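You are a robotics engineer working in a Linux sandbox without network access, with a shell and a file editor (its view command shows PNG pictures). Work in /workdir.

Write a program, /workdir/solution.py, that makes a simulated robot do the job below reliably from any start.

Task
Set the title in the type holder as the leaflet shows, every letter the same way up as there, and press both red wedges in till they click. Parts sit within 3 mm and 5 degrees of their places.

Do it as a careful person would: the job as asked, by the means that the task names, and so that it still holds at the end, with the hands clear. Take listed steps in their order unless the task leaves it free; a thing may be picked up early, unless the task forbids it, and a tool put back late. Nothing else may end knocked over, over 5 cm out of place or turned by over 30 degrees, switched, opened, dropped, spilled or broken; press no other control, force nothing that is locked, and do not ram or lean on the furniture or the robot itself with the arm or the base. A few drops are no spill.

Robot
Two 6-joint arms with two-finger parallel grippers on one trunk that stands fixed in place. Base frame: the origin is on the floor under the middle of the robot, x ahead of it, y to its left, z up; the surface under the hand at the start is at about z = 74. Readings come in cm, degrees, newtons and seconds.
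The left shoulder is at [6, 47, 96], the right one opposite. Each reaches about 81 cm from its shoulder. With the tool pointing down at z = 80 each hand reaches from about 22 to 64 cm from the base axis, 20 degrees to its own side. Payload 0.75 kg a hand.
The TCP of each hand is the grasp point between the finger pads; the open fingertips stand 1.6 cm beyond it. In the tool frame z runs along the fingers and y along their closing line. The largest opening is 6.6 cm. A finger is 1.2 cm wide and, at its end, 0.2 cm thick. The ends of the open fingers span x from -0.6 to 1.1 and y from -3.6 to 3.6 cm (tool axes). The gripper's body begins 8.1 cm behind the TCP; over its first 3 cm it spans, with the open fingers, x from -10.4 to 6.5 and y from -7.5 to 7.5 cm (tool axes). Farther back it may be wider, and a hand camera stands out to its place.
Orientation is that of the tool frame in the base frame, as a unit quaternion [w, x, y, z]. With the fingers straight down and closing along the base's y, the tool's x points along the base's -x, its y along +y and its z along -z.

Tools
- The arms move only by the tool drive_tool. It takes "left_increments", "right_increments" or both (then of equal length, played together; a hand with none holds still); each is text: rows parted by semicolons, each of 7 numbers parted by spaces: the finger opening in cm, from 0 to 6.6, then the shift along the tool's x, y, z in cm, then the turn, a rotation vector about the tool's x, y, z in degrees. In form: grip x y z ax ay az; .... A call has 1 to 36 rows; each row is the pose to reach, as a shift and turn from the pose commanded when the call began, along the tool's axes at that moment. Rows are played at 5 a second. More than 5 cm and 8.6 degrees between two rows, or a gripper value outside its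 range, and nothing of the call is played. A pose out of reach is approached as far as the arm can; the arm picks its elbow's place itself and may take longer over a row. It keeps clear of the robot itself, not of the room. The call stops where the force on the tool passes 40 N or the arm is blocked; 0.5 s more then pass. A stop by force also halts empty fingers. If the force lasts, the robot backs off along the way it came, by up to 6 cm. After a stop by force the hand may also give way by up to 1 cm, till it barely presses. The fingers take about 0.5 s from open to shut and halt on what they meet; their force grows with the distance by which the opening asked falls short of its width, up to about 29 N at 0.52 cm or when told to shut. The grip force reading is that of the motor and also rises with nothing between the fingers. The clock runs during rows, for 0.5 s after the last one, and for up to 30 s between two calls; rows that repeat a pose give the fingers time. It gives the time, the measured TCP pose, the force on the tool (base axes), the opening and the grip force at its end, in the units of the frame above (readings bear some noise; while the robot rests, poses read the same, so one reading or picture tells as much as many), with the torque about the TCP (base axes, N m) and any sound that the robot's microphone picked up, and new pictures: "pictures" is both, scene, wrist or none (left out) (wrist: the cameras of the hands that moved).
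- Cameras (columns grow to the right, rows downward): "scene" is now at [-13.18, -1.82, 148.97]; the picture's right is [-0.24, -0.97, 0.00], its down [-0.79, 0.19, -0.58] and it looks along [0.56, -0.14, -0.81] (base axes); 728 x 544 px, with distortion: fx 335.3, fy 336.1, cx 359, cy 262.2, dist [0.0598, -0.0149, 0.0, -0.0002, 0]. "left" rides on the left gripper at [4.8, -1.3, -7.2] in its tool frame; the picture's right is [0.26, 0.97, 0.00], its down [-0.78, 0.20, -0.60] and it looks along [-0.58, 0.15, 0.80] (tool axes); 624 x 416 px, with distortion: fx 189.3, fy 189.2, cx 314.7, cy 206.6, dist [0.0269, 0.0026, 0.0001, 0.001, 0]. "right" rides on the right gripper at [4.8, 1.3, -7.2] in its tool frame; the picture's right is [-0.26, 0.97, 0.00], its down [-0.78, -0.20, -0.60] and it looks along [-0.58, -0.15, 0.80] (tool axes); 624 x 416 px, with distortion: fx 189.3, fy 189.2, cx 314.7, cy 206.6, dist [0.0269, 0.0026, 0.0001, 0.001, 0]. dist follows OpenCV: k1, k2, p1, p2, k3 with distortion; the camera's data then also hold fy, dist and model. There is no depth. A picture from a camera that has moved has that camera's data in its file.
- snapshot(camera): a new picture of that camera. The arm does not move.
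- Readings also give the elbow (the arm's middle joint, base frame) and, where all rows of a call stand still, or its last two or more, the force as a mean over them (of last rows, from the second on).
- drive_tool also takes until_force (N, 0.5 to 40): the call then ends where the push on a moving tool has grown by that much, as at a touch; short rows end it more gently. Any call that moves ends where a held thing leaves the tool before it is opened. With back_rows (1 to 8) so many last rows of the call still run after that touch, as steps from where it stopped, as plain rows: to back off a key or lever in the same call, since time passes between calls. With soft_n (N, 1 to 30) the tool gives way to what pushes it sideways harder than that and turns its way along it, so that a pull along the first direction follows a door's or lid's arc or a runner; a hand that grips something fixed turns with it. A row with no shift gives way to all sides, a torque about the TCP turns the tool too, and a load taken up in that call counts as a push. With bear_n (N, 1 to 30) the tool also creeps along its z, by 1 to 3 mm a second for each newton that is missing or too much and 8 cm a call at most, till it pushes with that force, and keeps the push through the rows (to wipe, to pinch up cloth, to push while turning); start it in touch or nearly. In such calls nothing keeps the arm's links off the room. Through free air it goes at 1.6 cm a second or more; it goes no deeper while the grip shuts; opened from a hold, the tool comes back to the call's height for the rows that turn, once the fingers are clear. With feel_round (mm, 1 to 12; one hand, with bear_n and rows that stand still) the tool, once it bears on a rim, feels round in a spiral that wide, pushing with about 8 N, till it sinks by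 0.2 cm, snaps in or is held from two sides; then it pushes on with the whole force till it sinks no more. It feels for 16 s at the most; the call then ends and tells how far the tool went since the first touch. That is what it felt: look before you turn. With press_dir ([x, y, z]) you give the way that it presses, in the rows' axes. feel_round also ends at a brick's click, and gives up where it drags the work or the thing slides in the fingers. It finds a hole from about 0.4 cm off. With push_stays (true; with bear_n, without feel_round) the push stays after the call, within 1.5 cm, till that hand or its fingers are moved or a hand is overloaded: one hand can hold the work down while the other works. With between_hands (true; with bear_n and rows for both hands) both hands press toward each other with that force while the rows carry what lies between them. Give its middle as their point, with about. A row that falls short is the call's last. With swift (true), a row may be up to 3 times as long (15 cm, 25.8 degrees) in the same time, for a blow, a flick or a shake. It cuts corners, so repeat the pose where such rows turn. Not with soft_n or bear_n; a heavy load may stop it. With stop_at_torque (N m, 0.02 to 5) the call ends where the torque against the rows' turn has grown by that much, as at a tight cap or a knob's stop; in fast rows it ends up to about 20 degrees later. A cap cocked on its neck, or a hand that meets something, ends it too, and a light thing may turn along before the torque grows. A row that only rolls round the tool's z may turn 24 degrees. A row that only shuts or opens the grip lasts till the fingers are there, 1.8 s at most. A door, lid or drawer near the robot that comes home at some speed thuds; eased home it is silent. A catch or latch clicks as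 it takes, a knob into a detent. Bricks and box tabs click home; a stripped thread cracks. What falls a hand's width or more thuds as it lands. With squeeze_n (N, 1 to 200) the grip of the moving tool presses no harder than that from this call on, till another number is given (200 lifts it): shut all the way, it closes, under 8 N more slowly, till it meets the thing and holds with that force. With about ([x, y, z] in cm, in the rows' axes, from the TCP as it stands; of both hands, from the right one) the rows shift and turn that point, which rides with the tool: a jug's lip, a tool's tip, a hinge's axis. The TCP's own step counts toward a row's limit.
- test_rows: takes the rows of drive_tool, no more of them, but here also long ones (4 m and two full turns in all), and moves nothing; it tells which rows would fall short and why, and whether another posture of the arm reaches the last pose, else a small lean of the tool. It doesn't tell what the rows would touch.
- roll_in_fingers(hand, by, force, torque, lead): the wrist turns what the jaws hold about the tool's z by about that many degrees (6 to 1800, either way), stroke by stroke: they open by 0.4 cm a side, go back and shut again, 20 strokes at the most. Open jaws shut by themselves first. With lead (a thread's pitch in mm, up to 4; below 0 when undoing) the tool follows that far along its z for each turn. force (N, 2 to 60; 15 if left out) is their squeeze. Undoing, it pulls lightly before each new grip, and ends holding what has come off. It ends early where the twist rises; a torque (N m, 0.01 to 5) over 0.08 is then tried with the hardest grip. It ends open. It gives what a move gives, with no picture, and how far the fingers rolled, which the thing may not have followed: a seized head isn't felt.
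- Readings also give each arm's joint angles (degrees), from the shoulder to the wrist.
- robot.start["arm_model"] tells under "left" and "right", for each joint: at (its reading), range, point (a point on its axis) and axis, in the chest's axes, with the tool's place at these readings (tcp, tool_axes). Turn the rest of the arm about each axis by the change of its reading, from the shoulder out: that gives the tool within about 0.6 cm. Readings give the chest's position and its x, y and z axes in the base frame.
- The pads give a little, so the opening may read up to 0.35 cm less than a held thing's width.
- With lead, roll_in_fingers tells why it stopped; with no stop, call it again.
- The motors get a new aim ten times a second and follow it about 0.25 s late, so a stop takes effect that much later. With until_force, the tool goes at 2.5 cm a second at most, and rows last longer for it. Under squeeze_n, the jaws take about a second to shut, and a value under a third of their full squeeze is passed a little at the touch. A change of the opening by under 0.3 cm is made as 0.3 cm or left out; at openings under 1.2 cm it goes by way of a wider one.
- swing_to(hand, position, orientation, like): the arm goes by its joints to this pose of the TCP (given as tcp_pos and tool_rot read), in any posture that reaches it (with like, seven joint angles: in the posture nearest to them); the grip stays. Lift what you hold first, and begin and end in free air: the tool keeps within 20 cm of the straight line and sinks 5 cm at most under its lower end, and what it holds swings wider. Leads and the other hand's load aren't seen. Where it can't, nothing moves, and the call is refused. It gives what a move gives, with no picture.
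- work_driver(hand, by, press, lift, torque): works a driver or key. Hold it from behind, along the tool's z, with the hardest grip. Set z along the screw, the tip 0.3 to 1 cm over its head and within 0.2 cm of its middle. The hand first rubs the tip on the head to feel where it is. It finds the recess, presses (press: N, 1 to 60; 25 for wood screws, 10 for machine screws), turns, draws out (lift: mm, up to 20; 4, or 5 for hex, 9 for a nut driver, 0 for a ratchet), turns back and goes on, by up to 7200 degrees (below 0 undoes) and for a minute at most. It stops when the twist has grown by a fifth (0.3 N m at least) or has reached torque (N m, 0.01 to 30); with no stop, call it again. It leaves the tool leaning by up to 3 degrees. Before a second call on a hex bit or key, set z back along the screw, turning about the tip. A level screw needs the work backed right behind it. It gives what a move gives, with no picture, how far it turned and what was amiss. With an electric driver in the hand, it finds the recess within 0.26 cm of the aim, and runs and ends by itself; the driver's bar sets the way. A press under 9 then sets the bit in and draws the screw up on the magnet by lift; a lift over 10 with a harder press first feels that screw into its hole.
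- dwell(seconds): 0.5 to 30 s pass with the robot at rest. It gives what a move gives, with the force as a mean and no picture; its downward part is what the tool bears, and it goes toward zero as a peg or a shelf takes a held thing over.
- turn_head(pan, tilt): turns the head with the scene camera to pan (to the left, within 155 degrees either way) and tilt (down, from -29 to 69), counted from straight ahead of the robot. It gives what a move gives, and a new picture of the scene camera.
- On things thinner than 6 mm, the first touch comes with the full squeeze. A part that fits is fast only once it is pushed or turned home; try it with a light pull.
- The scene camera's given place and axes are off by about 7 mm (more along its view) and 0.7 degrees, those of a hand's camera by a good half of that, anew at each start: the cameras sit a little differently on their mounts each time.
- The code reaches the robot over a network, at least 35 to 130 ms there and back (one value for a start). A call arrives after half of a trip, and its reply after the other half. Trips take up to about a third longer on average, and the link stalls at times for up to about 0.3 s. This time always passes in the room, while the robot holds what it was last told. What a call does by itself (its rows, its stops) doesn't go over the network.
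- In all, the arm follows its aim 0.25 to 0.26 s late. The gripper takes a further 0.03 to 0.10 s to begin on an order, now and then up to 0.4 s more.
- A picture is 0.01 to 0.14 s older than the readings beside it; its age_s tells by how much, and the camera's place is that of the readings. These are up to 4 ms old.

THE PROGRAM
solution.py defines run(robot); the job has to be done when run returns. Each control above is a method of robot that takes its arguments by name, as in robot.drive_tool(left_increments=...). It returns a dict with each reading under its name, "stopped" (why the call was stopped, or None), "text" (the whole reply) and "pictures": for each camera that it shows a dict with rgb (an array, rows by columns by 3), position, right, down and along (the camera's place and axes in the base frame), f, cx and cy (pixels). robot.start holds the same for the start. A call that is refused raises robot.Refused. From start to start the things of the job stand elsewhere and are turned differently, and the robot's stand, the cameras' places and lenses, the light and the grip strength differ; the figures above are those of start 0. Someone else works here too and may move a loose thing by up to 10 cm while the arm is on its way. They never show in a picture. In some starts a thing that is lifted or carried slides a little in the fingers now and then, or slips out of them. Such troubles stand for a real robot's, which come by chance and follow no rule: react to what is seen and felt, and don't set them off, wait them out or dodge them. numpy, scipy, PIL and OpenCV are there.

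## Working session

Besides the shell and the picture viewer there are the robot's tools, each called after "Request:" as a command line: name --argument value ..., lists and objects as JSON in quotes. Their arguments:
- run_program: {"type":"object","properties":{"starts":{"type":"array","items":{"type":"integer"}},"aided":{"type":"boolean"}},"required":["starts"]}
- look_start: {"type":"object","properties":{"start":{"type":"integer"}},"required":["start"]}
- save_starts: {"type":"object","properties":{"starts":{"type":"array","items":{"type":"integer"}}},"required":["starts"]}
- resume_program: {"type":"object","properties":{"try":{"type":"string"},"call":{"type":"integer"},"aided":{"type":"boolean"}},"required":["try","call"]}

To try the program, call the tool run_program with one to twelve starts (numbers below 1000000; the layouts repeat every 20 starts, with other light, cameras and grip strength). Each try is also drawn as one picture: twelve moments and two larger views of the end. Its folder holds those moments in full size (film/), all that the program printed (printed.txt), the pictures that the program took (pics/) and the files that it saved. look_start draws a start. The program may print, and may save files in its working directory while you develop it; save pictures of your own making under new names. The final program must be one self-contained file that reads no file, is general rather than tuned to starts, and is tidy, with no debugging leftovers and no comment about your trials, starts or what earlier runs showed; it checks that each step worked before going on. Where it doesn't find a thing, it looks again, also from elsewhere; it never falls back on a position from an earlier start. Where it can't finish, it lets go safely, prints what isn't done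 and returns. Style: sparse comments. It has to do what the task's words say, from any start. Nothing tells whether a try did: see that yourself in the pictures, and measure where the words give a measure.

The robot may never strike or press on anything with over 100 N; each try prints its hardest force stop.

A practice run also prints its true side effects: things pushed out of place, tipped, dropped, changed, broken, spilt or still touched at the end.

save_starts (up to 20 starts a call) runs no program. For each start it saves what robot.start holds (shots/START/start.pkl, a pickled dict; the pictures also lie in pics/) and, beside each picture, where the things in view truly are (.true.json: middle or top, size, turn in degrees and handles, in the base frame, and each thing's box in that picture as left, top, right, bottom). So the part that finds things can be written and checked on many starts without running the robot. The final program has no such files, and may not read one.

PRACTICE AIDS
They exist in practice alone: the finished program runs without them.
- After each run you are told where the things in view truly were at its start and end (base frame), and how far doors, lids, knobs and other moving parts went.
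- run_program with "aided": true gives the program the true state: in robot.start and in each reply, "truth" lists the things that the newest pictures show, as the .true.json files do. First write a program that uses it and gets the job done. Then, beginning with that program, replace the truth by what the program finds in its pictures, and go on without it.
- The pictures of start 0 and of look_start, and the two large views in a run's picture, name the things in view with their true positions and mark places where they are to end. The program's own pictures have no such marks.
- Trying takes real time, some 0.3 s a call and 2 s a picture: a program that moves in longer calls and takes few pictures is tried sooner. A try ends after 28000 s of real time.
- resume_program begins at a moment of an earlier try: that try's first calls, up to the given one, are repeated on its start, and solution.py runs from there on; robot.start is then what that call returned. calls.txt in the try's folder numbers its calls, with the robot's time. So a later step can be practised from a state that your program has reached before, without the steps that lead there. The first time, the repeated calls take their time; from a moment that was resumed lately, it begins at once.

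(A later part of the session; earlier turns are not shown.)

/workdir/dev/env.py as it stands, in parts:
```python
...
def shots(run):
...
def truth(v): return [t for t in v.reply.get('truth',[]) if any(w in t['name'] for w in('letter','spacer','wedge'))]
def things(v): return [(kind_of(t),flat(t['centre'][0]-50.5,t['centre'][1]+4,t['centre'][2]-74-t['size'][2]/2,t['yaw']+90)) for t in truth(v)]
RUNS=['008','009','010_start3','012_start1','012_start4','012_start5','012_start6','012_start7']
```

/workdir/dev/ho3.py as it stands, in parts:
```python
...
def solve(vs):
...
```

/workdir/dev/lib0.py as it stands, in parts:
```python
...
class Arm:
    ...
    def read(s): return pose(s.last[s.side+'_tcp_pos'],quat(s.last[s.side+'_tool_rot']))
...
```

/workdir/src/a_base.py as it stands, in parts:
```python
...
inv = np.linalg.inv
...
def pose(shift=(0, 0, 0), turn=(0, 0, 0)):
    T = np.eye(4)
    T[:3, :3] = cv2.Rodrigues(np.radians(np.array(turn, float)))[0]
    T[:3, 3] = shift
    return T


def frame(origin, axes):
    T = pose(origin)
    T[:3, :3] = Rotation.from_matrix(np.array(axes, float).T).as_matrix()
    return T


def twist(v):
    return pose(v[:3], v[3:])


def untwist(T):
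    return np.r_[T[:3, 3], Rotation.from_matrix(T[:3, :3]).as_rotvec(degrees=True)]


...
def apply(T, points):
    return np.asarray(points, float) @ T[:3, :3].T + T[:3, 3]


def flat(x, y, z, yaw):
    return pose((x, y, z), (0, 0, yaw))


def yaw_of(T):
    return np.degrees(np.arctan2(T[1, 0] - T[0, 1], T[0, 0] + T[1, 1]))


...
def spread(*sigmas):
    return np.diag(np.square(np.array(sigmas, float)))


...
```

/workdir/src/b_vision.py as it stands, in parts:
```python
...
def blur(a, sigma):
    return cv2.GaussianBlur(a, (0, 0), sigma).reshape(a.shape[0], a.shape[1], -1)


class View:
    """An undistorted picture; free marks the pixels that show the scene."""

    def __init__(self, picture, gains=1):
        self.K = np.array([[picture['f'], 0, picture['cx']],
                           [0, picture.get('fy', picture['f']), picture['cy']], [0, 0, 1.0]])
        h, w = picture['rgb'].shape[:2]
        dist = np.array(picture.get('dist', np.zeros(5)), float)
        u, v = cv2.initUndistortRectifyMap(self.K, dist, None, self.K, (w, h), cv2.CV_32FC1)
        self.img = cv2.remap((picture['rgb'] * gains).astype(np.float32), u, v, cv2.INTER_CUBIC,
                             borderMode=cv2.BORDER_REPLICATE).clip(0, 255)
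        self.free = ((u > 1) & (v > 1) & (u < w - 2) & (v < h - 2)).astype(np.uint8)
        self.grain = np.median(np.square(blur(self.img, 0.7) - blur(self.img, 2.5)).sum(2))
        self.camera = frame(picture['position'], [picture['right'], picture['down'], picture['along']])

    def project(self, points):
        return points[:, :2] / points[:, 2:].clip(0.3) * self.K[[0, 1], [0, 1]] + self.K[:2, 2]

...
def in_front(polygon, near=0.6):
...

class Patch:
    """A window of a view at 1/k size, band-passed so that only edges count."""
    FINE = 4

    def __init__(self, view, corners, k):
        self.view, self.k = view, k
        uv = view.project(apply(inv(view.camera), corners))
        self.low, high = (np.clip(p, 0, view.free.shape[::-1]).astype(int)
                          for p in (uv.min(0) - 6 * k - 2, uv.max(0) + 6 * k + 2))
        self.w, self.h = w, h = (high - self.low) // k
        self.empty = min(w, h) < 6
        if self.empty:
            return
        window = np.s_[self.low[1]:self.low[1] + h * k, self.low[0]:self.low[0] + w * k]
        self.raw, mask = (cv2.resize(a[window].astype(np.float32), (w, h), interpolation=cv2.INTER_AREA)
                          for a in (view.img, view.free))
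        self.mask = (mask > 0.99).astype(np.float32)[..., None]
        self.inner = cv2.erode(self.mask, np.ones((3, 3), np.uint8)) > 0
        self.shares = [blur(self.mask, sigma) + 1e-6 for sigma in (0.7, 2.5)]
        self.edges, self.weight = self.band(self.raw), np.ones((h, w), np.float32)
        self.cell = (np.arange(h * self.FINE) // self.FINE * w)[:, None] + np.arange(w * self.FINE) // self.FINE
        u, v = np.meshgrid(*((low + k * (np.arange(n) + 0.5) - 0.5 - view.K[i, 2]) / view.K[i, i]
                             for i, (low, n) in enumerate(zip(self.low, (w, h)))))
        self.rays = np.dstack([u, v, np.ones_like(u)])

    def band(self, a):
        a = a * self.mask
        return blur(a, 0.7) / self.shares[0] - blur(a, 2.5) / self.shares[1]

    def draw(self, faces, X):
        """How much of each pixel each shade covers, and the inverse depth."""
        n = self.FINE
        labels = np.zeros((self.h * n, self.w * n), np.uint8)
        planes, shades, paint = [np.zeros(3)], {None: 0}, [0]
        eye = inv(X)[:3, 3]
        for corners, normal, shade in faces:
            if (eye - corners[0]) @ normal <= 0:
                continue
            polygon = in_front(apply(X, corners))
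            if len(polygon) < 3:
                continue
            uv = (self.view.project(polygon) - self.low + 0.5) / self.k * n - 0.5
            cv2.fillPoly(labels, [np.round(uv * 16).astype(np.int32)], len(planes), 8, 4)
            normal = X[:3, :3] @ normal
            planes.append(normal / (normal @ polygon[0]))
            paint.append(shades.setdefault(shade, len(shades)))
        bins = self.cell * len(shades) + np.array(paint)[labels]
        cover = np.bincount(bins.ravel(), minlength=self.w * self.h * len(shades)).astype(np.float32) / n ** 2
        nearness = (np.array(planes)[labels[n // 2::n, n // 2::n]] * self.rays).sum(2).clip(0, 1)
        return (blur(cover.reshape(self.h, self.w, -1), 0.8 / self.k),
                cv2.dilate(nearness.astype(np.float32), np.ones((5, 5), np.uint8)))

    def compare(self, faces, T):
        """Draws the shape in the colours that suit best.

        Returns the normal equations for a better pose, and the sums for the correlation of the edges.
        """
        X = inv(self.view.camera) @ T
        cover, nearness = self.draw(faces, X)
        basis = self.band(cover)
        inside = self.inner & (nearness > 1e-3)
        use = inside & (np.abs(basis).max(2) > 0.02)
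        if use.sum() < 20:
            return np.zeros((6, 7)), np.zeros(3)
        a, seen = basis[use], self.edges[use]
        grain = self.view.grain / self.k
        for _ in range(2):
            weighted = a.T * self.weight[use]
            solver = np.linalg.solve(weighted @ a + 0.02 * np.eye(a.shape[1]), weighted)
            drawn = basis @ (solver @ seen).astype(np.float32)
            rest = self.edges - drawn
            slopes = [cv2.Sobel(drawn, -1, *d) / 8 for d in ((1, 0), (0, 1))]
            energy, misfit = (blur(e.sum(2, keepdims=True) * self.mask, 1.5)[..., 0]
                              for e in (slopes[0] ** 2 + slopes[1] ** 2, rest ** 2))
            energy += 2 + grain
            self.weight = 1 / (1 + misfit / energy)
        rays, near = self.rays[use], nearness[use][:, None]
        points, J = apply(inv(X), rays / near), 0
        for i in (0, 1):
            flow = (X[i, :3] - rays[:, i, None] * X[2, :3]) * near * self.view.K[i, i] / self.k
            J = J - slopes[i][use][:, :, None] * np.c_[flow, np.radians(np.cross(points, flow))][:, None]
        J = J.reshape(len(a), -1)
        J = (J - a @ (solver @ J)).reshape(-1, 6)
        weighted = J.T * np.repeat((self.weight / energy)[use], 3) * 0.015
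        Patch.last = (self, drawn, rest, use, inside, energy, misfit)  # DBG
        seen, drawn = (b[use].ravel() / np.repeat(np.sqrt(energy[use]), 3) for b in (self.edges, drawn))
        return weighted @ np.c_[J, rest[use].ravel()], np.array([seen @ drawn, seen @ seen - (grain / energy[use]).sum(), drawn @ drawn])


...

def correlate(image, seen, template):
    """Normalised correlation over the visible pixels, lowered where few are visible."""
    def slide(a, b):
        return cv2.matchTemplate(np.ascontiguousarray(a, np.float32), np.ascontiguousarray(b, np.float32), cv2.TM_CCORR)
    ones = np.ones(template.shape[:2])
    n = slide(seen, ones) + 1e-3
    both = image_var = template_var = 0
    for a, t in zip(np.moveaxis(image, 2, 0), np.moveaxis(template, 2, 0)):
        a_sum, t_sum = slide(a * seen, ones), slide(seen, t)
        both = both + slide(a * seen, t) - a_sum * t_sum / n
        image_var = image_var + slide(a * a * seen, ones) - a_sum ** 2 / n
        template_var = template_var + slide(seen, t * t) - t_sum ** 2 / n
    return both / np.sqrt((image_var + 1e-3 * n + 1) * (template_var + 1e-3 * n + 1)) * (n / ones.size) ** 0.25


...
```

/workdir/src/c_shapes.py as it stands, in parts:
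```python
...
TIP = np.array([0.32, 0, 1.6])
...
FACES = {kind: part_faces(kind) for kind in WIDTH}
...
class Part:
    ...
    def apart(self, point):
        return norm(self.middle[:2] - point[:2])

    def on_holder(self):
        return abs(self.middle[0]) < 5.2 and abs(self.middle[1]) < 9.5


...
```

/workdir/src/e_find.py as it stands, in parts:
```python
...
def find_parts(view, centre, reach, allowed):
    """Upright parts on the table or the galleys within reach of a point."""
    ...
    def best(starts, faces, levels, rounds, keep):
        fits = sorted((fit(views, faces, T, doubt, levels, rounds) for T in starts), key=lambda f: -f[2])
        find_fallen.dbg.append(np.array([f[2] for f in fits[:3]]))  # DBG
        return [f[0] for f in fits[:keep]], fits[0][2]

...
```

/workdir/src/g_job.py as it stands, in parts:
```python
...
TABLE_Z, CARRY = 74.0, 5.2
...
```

View /workdir/v/a.png

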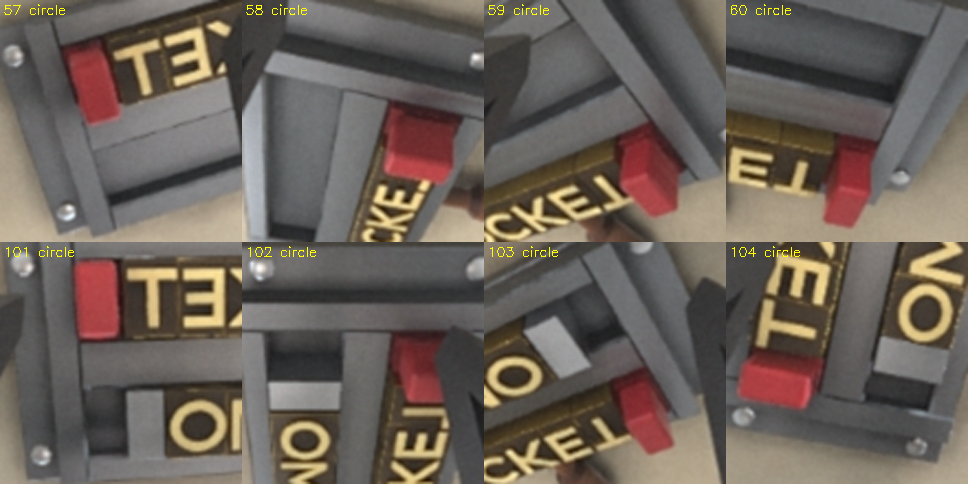

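```bash
cd /workdir
cp -r src src_v2 && python3 - <<'E'
s=open('src/b_vision.py').read()
a=s.index('class Patch:'); b=s.index('def correlate(')
new='''class Patch:
    """A window of a view at 1/k size, band-passed so that only edges count."""
    FINE = 4

    def __init__(self, view, corners, k):
        self.view, self.k = view, k
        uv = view.project(apply(inv(view.camera), corners))
        self.low, high = (np.clip(p, 0, view.free.shape[::-1]).astype(int)
                          for p in (uv.min(0) - 6 * k - 2, uv.max(0) + 6 * k + 2))
        self.w, self.h = w, h = (high - self.low) // k
        self.empty = min(w, h) < 6
        if self.empty:
            return
        self.window = np.s_[self.low[1]:self.low[1] + h * k, self.low[0]:self.low[0] + w * k]
        self.raw, self.backdrop, mask = (self.shrink(a[self.window]) for a in (view.img, view.backdrop, view.free))
        self.behind = cv2.resize(view.behind[self.window], (w * self.FINE, h * self.FINE))
        self.mask = (mask > 0.99).astype(np.float32)[..., None]
        self.inner = cv2.erode(self.mask, np.ones((3, 3), np.uint8)) > 0
        self.shares = [blur(self.mask, sigma) + 1e-6 for sigma in (0.7, 2.5)]
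        self.edges, self.weight = self.band(self.raw - self.backdrop), np.ones((h, w), np.float32)
        self.cell = (np.arange(h * self.FINE) // self.FINE * w)[:, None] + np.arange(w * self.FINE) // self.FINE
        u, v = (np.float32((low + k * (np.arange(n * self.FINE) + 0.5) / self.FINE - 0.5 - view.K[i, 2]) / view.K[i, i])
                for i, (low, n) in enumerate(zip(self.low, (w, h))))
        self.fine_rays = u, v[:, None], 1
        self.rays = np.dstack([self.shrink(a) for a in np.broadcast_arrays(*self.fine_rays)])

    def shrink(self, a):
        return cv2.resize(np.float32(a), (self.w, self.h), interpolation=cv2.INTER_AREA)

    def band(self, a):
        a = a * self.mask
        return blur(a, 0.7) / self.shares[0] - blur(a, 2.5) / self.shares[1]

    def draw(self, faces, X):
        """A fine picture of a shape: its shades, numbered from 1, and its inverse depth."""
        labels, table, shades = np.zeros(self.cell.shape, np.uint8), np.zeros((4, 256), np.float32), {None: 0}
        eye = inv(X)[:3, 3]
        for n, (corners, normal, shade) in enumerate(faces, 1):
            polygon = in_front(apply(X, corners)) if (eye - corners[0]) @ normal > 0 else []
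            if len(polygon) > 2:
                uv = (self.view.project(polygon) - self.low + 0.5) / self.k * self.FINE - 0.5
                cv2.fillPoly(labels, [np.round(uv * 16).astype(np.int32)], n, 8, 4)
                normal = X[:3, :3] @ normal
                table[:, n] = *normal / (normal @ polygon[0]), shades.setdefault(shade, len(shades))
        nearness = sum(cv2.LUT(labels, row) * ray for row, ray in zip(table, self.fine_rays))
        return cv2.LUT(labels, np.uint8(table[3])), nearness.clip(0, 1)

    def cover(self, shades):
        """How much of each pixel each shade takes."""
        count = int(shades.max()) + 1
        cover = np.bincount((self.cell * count + shades).ravel(), minlength=self.w * self.h * count)
        return blur(np.float32(cover).reshape(self.h, self.w, -1) / self.FINE ** 2, 0.8 / self.k)

    def compare(self, faces, T):
        """Draws the shape in the colours that suit best.

        Returns the normal equations for a better pose, and the sums that tell how well the edges agree.
        """
        X = inv(self.view.camera) @ T
        shades, nearness = self.draw(faces, X)
        hidden = (shades > 0) & (nearness < 0.99 * self.behind)
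        cover = self.cover(shades * ~hidden)[..., 1:]
        nearness = cv2.dilate(nearness[2::self.FINE, 2::self.FINE], np.ones((5, 5), np.uint8))
        basis = self.band(cover) if cover.size else cover
        use = self.inner & (nearness > 1e-3) & (np.abs(basis) > 0.02).any(2)
        if use.sum() < 20:
            return np.zeros((6, 7)), np.zeros(4)
        a, grain = basis[use], self.view.grain / self.k
        covered = self.band(cover.sum(2, keepdims=True) * self.backdrop)
        moving = cv2.dilate(self.shrink(hidden), np.ones((3, 3), np.uint8))[..., None] == 0
        gradients = [cv2.Sobel(cover, -1, *d).reshape(cover.shape) / 8 for d in ((1, 0), (0, 1))]
        for _ in range(2):
            weighted = a.T * self.weight[use]
            solver = np.linalg.solve(weighted @ a + 0.02 * np.eye(a.shape[1]), weighted)
            colours = np.float32(solver @ (self.edges + covered)[use])
            drawn = basis @ colours - covered
            rest = self.edges - drawn
            changes = [g @ colours - g.sum(2, keepdims=True) * self.backdrop for g in gradients]
            slopes = [self.band(change * moving) for change in changes]
            energy, misfit = (blur(e.sum(2, keepdims=True) * self.mask, 1.5)[..., 0]
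                              for e in (drawn ** 2 * ENERGY_MIX + slopes[0] ** 2 + slopes[1] ** 2, rest ** 2))
            energy += 2 + grain
            self.weight = 1 / (1 + misfit / energy)
        rays, near = self.rays[use], nearness[use][:, None]
        points, J = apply(inv(X), rays / near), 0
        for i in (0, 1):
            flow = (X[i, :3] - rays[:, i, None] * X[2, :3]) * near * self.view.K[i, i] / self.k
            J = J - slopes[i][use][:, :, None] * np.c_[flow, np.radians(np.cross(points, flow))][:, None]
        J = J.reshape(len(a), -1)
        J = (J - a @ (solver @ J)).reshape(-1, 6)
        weighted = J.T * np.repeat((self.weight / energy)[use], 3) * 0.015
        Patch.last = (self, drawn, rest, use, energy, misfit)  # DBG
        before, after = (np.log(blur(np.square(e).sum(2, keepdims=True) * self.mask, 1) + FLOOR_GAIN + 2 * grain) for e in (self.edges, rest))
        seen, drawn = (b[use].ravel() / np.repeat(np.sqrt(energy[use]), 3) for b in (self.edges, drawn))
        return weighted @ np.c_[J, rest[use].ravel()], np.array([seen @ drawn, seen @ seen - (grain / energy[use]).sum(), drawn @ drawn, (before - after).sum()])


ENERGY_MIX, FLOOR_GAIN = 0.3, 20


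def with_scenery(view, things, middle):
    """The view round a point, with known things, as (faces, pose), drawn in as a backdrop."""
    patch = Patch(view, middle + 5.5 * np.array(list(itertools.product((-1, 1), (-1, 1), (-0.4, 0.5)))), 1)
    view = copy.copy(view)
    view.backdrop, view.behind, view.free = view.img * 0, view.behind * 0, view.free * 0
    if patch.empty:
        return view
    shades, behind = np.zeros(patch.cell.shape, int), np.zeros(patch.cell.shape, np.float32)
    for faces, T in things:
        own, nearness = patch.draw(faces, inv(view.camera) @ T)
        shades, behind = np.where(nearness > behind, own + shades.max(), shades), np.maximum(nearness, behind)
    cover, weight = patch.cover(shades), patch.mask.ravel()
    a, seen = cover.reshape(len(weight), -1), patch.raw.reshape(-1, 3)
    for _ in range(5):
        weighted = a.T * weight
        colours = np.linalg.solve(weighted @ a + 0.01 * np.eye(a.shape[1]), weighted @ seen + 0.01 * seen.mean(0))
        weight = patch.mask.ravel() / (1 + np.square(seen - a @ colours).sum(1) / 300)
    view.backdrop[patch.window], view.behind[patch.window] = cover @ colours, patch.shrink(behind)
    view.free[patch.window] = patch.mask[..., 0]
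    return view


def fit(views, faces, T, doubt, levels=(2, 1), rounds=10):
    """Moves a shape from pose T (covariance doubt, in its own axes) till its drawing matches the pictures.

    Returns the pose, its information matrix and the correlation.
    """
    corners = np.vstack([f[0] for f in faces])
    start, trust = T, inv(doubt)
    for k in levels:
        patches, last = [Patch(view, apply(T, corners), k) for view in views], np.zeros(6)
        for _ in range(rounds):
            terms = [(np.zeros((6, 7)), np.zeros(4))] + [patch.compare(faces, T) for patch in patches if not patch.empty]
            equations, (both, seen, drawn, gain) = map(sum, zip(*terms))
            info, pull = equations[:, :6], equations[:, 6] + trust @ untwist(inv(T) @ start)
            step = np.linalg.solve(info + trust + 0.015 * spread(1, 1, 1, 0.14, 0.14, 0.14), pull)
            last = step + 0.6 * last * (last @ pull > 0)
            T = T @ twist(last)
            if step @ pull < 1e-5 * drawn:
                break
    fit.gain = gain * k * k  # DBG
    return T, info, both / np.sqrt(max(seen, drawn) * drawn + 1e-9)


'''
s=s[:a]+new+s[b:]
s=s.replace("""        self.camera = frame(picture['position']""","""        self.backdrop, self.behind = np.zeros((h, w, 3), np.float32), np.zeros((h, w), np.float32)
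        self.camera = frame(picture['position']""")
open('src/b_vision.py','w').write(s)
E
cat dev/det.py; export OMP_NUM_THREADS=1; time python3 dev/det.py 2>&1 | tail -8; cat dev/hb.py
```

```text
# detector against truth on stored pick/survey/put views
exec(open('dev/env.py').read())
tot=np.zeros(4); Z={}; Q=[]; miss=[]
for run in (sys.argv[1:] or RUNS[1:]):
  S=shots(run); gains={}
  for n,v in enumerate(S):
    if v.side=='scene' or 'truth' not in v.reply: continue
    if v.tag=='calibrate' and not hasattr(v,'gains'):
        img,seen=v.rectify(pose(RIM*UP),(.5,6),.25); g=np.median(img[seen>0],0); gains[v.side]=g.mean()/g
    if v.tag[:4] not in('pick','surv','put ') or v.reply[v.side+'_grip_force']>20 or v.camera[2,2]>-.75: continue
    v.img=v.img*np.float32(gains.get(v.side,1)); th=[Part(k,T) for (k,T),t in zip(things(v),truth(v)) if t.get('tilt',0)<5]
    if v.tag=='survey': c,r=v.camera[:3,3],13
    else: c,r=apply(v.tool,TIP),5
    F=find_parts(v,c,r,lambda x,y:abs(x)>5.2 or abs(y)>9.5)
    for p in F:
        t=min(th,key=lambda t:t.apart(p.middle)); dy=(yaw_of(p.pose)-yaw_of(t.pose)+90)%180-90 if p.kind in SYMMETRIC else (yaw_of(p.pose)-yaw_of(t.pose)+180)%360-180
        if t.apart(p.middle)>1.5 or t.kind!=p.kind or abs(dy)>10: print('FALSE',run[-6:],n,v.tag,p,t); tot[2]+=1
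        else:
            tot[0]+=1; dz=p.pose[2,3]-t.pose[2,3]
            if r==5: Z.setdefault(p.kind,[]).append(dz)
            Q.append(p.score)
            if abs(dz)>.5 and r==5: print('Z',run[-6:],n,v.tag,p,t)
    for t in th:
        if not t.on_holder() and t.apart(c)<(2 if r==5 else 5) and not any(p.apart(t.middle)<1.5 for p in F): print('MISS',run[-6:],n,v.tag,t); tot[1]+=1
print(tot,np.percentile(Q,[2,10,50]),{k:'%.2f±%.2f'%(np.mean(z),np.std(z)) for k,z in Z.items()})
MISS start3 12 survey wedge(6.5 -18.9 0.75 17 q0.00)
FALSE start4 27 pick O O(-13.0 -19.5 0.62 42 q0.78) O(-13.1 -19.5 0.85 64 q0.00)
Z start4 36 pick K spacer(0.2 16.6 0.05 103 q0.86) spacer(0.9 16.3 0.75 -78 q0.00)
MISS start5 41 survey K(-1.5 16.2 0.85 0 q0.00)
MISS start6 11 survey O(2.3 -21.8 0.85 108 q0.00)
MISS start6 12 survey M(7.5 -20.3 0.85 21 q0.00)
MISS start7 12 survey O(-9.1 -20.4 0.85 101 q0.00)
[382.   6.   1.   0.] [0.74 0.79 0.86] {'P': '-0.13±0.05', 'O': '-0.11±0.08', 'C': '-0.08±0.08', 'T': '-0.05±0.03', 'K': '-0.09±0.04', 'E': '-0.17±0.06', 'wedge': '0.03±0.06', 'spacer': '-0.06±0.23', 'M': '-0.15±0.14'}
exec(open('dev/env.py').read())
rng=np.random.default_rng(1)
def boot(v,starts,levels):
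    fits=[]
    _,G=seek_holder(v,np.eye(4),3.5,range(-8,9,2))
    for d in starts:
        score,T=seek_holder(v,G@twist(d),1.5,(0,))
        fits.append(fit([v],HOLDER,T,spread(.5,.5,.8,4,4,2),levels))
    T=max(fits,key=lambda f:f[2])[0]
    return fit([v],HOLDER,T,spread(.4,.4,.5,3,3,2),(2,1),15)
Z=np.zeros(6); six=[Z]+[s*d for s in(1,-1) for d in np.diag([0,0,1.2,5,5,0])[2:5]]
res={}
for run in RUNS[2:]+['012_start2']:
    S=shots(run)
    for side in('right','left'):
        v=[v for v in S if v.side==side and v.tag=='calibrate'][0]; c0=v.camera; line=[]; R=[]
        for n in range(4):
            if n: v.camera=cam@twist(rng.normal(size=6)*[.7,.7,.8,3.5,3.5,2.5])
            for name,a in dict(one=([Z],(2,)),six2=(six,(2,))).items():
                fit.n=0; T,_,m=boot(v,*a); R.append((m,name,inv(T)@v.camera,fit.n))
            cam=max(R,key=lambda r:r[0])[2]
        for m,name,c,n in R:
            ok=norm(untwist(inv(cam)@c)[3:])<1.2; res.setdefault(name,[]).append((ok,n))
            if not ok: line.append('%s:%.2f'%(name,m))
        print(run[-6:],side[0],'g%.1f'%v.grain,'%.2f'%max(r[0] for r in R),line)
print({k:np.mean(r,0) for k,r in res.items()})
real	0m33.735s
user	0m31.179s
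sys	0m1.838s
```

```bash
cd /workdir && python3 - <<'E'
s=open('src/b_vision.py').read()
a=s.index("        moving = cv2.dilate"); b=s.index("        J = J.reshape(len(a), -1)")
s=s[:a]+'''        for _ in range(2):
            weighted = a.T * self.weight[use]
            solver = np.linalg.solve(weighted @ a + 0.01 * np.eye(a.shape[1]), weighted)
            colours = np.float32(solver @ (self.edges + covered)[use])
            drawn = basis @ colours - covered
            rest = self.edges - drawn
            energy = self.power(slope(drawn, 0), 1.5) + self.power(slope(drawn, 1), 1.5) + 2 + grain
            self.weight = 1 / (1 + self.power(rest, 1.5) / energy)
        moving = cv2.dilate(self.shrink(hidden), np.ones((3, 3), np.uint8))[..., None] == 0
        rays, near = self.rays[use], nearness[use][:, None]
        points, J = apply(inv(X), rays / near), 0
        for i in (0, 1):
            change = slope(cover, i) * moving
            change = self.band(change @ colours - change.sum(2, keepdims=True) * self.backdrop)
            flow = (X[i, :3] - rays[:, i, None] * X[2, :3]) * near * self.view.K[i, i] / self.k
            J = J - change[use][:, :, None] * np.c_[flow, np.radians(np.cross(points, flow))][:, None]
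'''+s[b:]
s=s.replace("before, after = (np.log(blur(np.square(e).sum(2, keepdims=True) * self.mask, 1) + FLOOR_GAIN + 2 * grain) for e in (self.edges, rest))","before, after = (np.log(self.power(e, 1) + FLOOR_GAIN + 2 * grain) for e in (self.edges, rest))")
s=s.replace("ENERGY_MIX, FLOOR_GAIN = 0.3, 20","FLOOR_GAIN = 20")
s=s.replace('''    def draw(self, faces, X):''','''    def power(self, a, sigma):
        return blur(np.square(a).sum(2, keepdims=True) * self.mask, sigma)[..., 0]

    def draw(self, faces, X):''')
s=s.replace('''class View:''','''def slope(a, axis):
    return cv2.Sobel(a, -1, 1 - axis, axis).reshape(a.shape) / 8


class View:''')
open('src/b_vision.py','w').write(s)
E
export OMP_NUM_THREADS=1; time python3 dev/det.py 2>&1 | tail -8
```

```text
                  ~~~^^^^^^^^^^^^^^^^^^^^^^^^^^^^^^^^^^^^^^
  File "/workdir/src/b_vision.py", line 197, in fit
    terms = [(np.zeros((6, 7)), np.zeros(4))] + [patch.compare(faces, T) for patch in patches if not patch.empty]
                                                 ~~~~~~~~~~~~~^^^^^^^^^^
  File "/workdir/src/b_vision.py", line 156, in compare
    Patch.last = (self, drawn, rest, use, energy, misfit)  # DBG
                                                  ^^^^^^
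NameError: name 'misfit' is not defined
real	0m1.727s
user	0m1.402s
sys	0m0.287s
```

```bash
cd /workdir && sed -i 's/rest, use, energy, misfit)  # DBG/rest, use, energy)  # DBG/' src/b_vision.py; export OMP_NUM_THREADS=1; time python3 dev/det.py 2>&1 | tail -8; python3 - <<'E'
exec(open('dev/env.py').read())
S=shots('015_start10')
for i in (101,57): print(len(truth(S[i])), truth(S[i])[0])
print([ (i,v.tag) for i,v in enumerate(S) if i in range(128,160)])
E
```

```text
Z start4 36 pick K spacer(0.2 16.6 0.11 102 q0.87) spacer(0.9 16.3 0.75 -78 q0.00)
FALSE start5 20 survey O(-7.5 21.7 0.79 102 q0.87) O(-7.4 21.7 0.85 9 q0.00)
MISS start5 41 survey K(-1.5 16.2 0.85 0 q0.00)
FALSE start5 49 survey O(-7.5 21.8 0.71 123 q0.82) O(-7.4 21.7 0.85 9 q0.00)
MISS start6 11 survey O(2.3 -21.8 0.85 108 q0.00)
MISS start6 12 survey M(7.5 -20.3 0.85 21 q0.00)
MISS start7 12 survey O(-9.1 -20.4 0.85 101 q0.00)
[382.   6.   2.   0.] [0.75 0.8  0.87] {'P': '-0.15±0.06', 'O': '-0.13±0.10', 'C': '-0.06±0.08', 'T': '-0.06±0.04', 'K': '-0.10±0.06', 'E': '-0.20±0.05', 'wedge': '0.04±0.06', 'spacer': '-0.06±0.22', 'M': '-0.16±0.16'}
14 {'name': 'brass letter', 'centre': [52.7, -9.5, 76.1], 'size': [1.7, 2.5, 2.3], 'yaw': -90.0, 'tilt': 0, 'foot_top_z': [74.9, 77.2]}
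14 {'name': 'brass letter', 'centre': [52.7, -9.5, 76.1], 'size': [1.7, 2.5, 2.3], 'yaw': -90.0, 'tilt': 0, 'foot_top_z': [74.9, 77.2]}
[(128, 'insert spacer'), (129, 'pick wedge'), (130, 'pick wedge'), (131, 'insert wedge'), (132, 'insert wedge'), (133, 'circle'), (134, 'circle'), (135, 'circle'), (136, 'circle'), (137, 'pick wedge'), (138, 'survey'), (139, 'circle'), (140, 'circle'), (141, 'circle'), (142, 'circle'), (143, 'pick wedge'), (144, 'survey'), (145, 'circle'), (146, 'circle'), (147, 'circle'), (148, 'circle'), (149, 'pick wedge'), (150, 'pick wedge'), (151, 'put wedge'), (152, 'put wedge'), (153, 'survey'), (154, 'circle'), (155, 'circle'), (156, 'circle'), (157, 'circle'), (158, 'pick wedge'), (159, 'survey')]
real	0m30.153s
user	0m28.536s
sys	0m1.368s
```

```bash
cd /workdir && cat > dev/o1.py <<'E'
exec(open('dev/env.py').read())
R=[]
for run in RUNS[1:]+['015_start0','015_start11']:
  S=shots(run)
  for n,v in enumerate(S):
    if v.side=='scene' or 'truth' not in v.reply or v.tag[:4] not in('pick','surv','put ') or v.reply[v.side+'_grip_force']>20 or v.camera[2,2]>-.75: continue
    th=[Part(k,T) for (k,T),t in zip(things(v),truth(v)) if t.get('tilt',0)<5 and k=='O']
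    c=v.camera[:3,3] if v.tag=='survey' else apply(v.tool,TIP)
    for t in th:
        if t.on_holder() or t.apart(c)>(6 if v.tag=='survey' else 3): continue
        F=[p for p in find_parts(v,t.middle,3,lambda x,y:True) if p.kind=='O']
        if not F: continue
        res=[]
        for d in (0,30,60,90,120,150):
            T,_,m=fit([v],FACES['O'],flat(*F[0].pose[:3,3],yaw_of(t.pose)+d),spread(1,1,.25,1,1,40)); e=abs((yaw_of(T)-yaw_of(t.pose)+90)%180-90)
            res.append((e<8,m,fit.gain))
        res=np.array(res); g,b=res[res[:,0]>0],res[res[:,0]==0]
        if len(g) and len(b): R.append((v.tag=='survey',g[:,1].max()-b[:,1].max(),g[:,2].max()/b[:,2].max(),len(g)))
        else: print('none',run,n,len(g))
R=np.array(R)
for s in(0,1): r=R[R[:,0]==s]; print(len(r),np.sort(r[:,1])[:12],np.sort(r[:,2])[:12],r[:,3].mean())
E
export OMP_NUM_THREADS=1; time python3 dev/o1.py; for r in runs/015* runs/012_start[146]; do grep gripped $r/log.txt | awk '{printf "%s ", $2}'; echo; done
```

```text
14 [0.02 0.07 0.07 0.09 0.09 0.09 0.1  0.11 0.12 0.13 0.15 0.17] [1.14 1.25 1.4  1.4  1.44 1.55 1.56 1.59 1.68 1.7  1.76 1.79] 2.857142857142857
30 [0.01 0.02 0.02 0.03 0.04 0.04 0.05 0.06 0.07 0.07 0.07 0.08] [1.08 1.09 1.1  1.12 1.12 1.14 1.15 1.16 1.19 1.2  1.2  1.22] 2.033333333333333
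2.46 2.46 2.46 2.46 2.46 2.46 2.46 2.08 2.43 2.43 2.46 2.46 2.46 2.46 2.43 2.43 2.08 
2.45 2.45 2.45 2.45 2.45 2.45 2.45 2.45 2.07 2.07 2.07 2.41 2.41 2.48 2.45 2.48 2.45 2.41 0.0 2.41 2.41 2.07 2.11 2.35 0.0 0.0 
2.44 2.48 2.48 2.48 2.48 2.48 2.44 2.44 2.44 2.44 2.44 2.44 2.44 2.08 
2.45 2.47 2.45 2.47 2.47 2.45 2.45 2.45 2.45 2.45 2.09 2.41 2.47 2.45 2.45 2.47 2.47 2.41 2.09 2.09 
2.45 2.45 2.45 2.45 2.45 2.45 2.45 2.45 2.45 2.45 
2.45 2.47 2.47 2.45 2.45 2.45 2.45 2.45 2.09 2.42 2.42 2.47 2.45 2.47 2.47 2.42 
real	0m26.602s
user	0m24.116s
sys	0m2.410s
```

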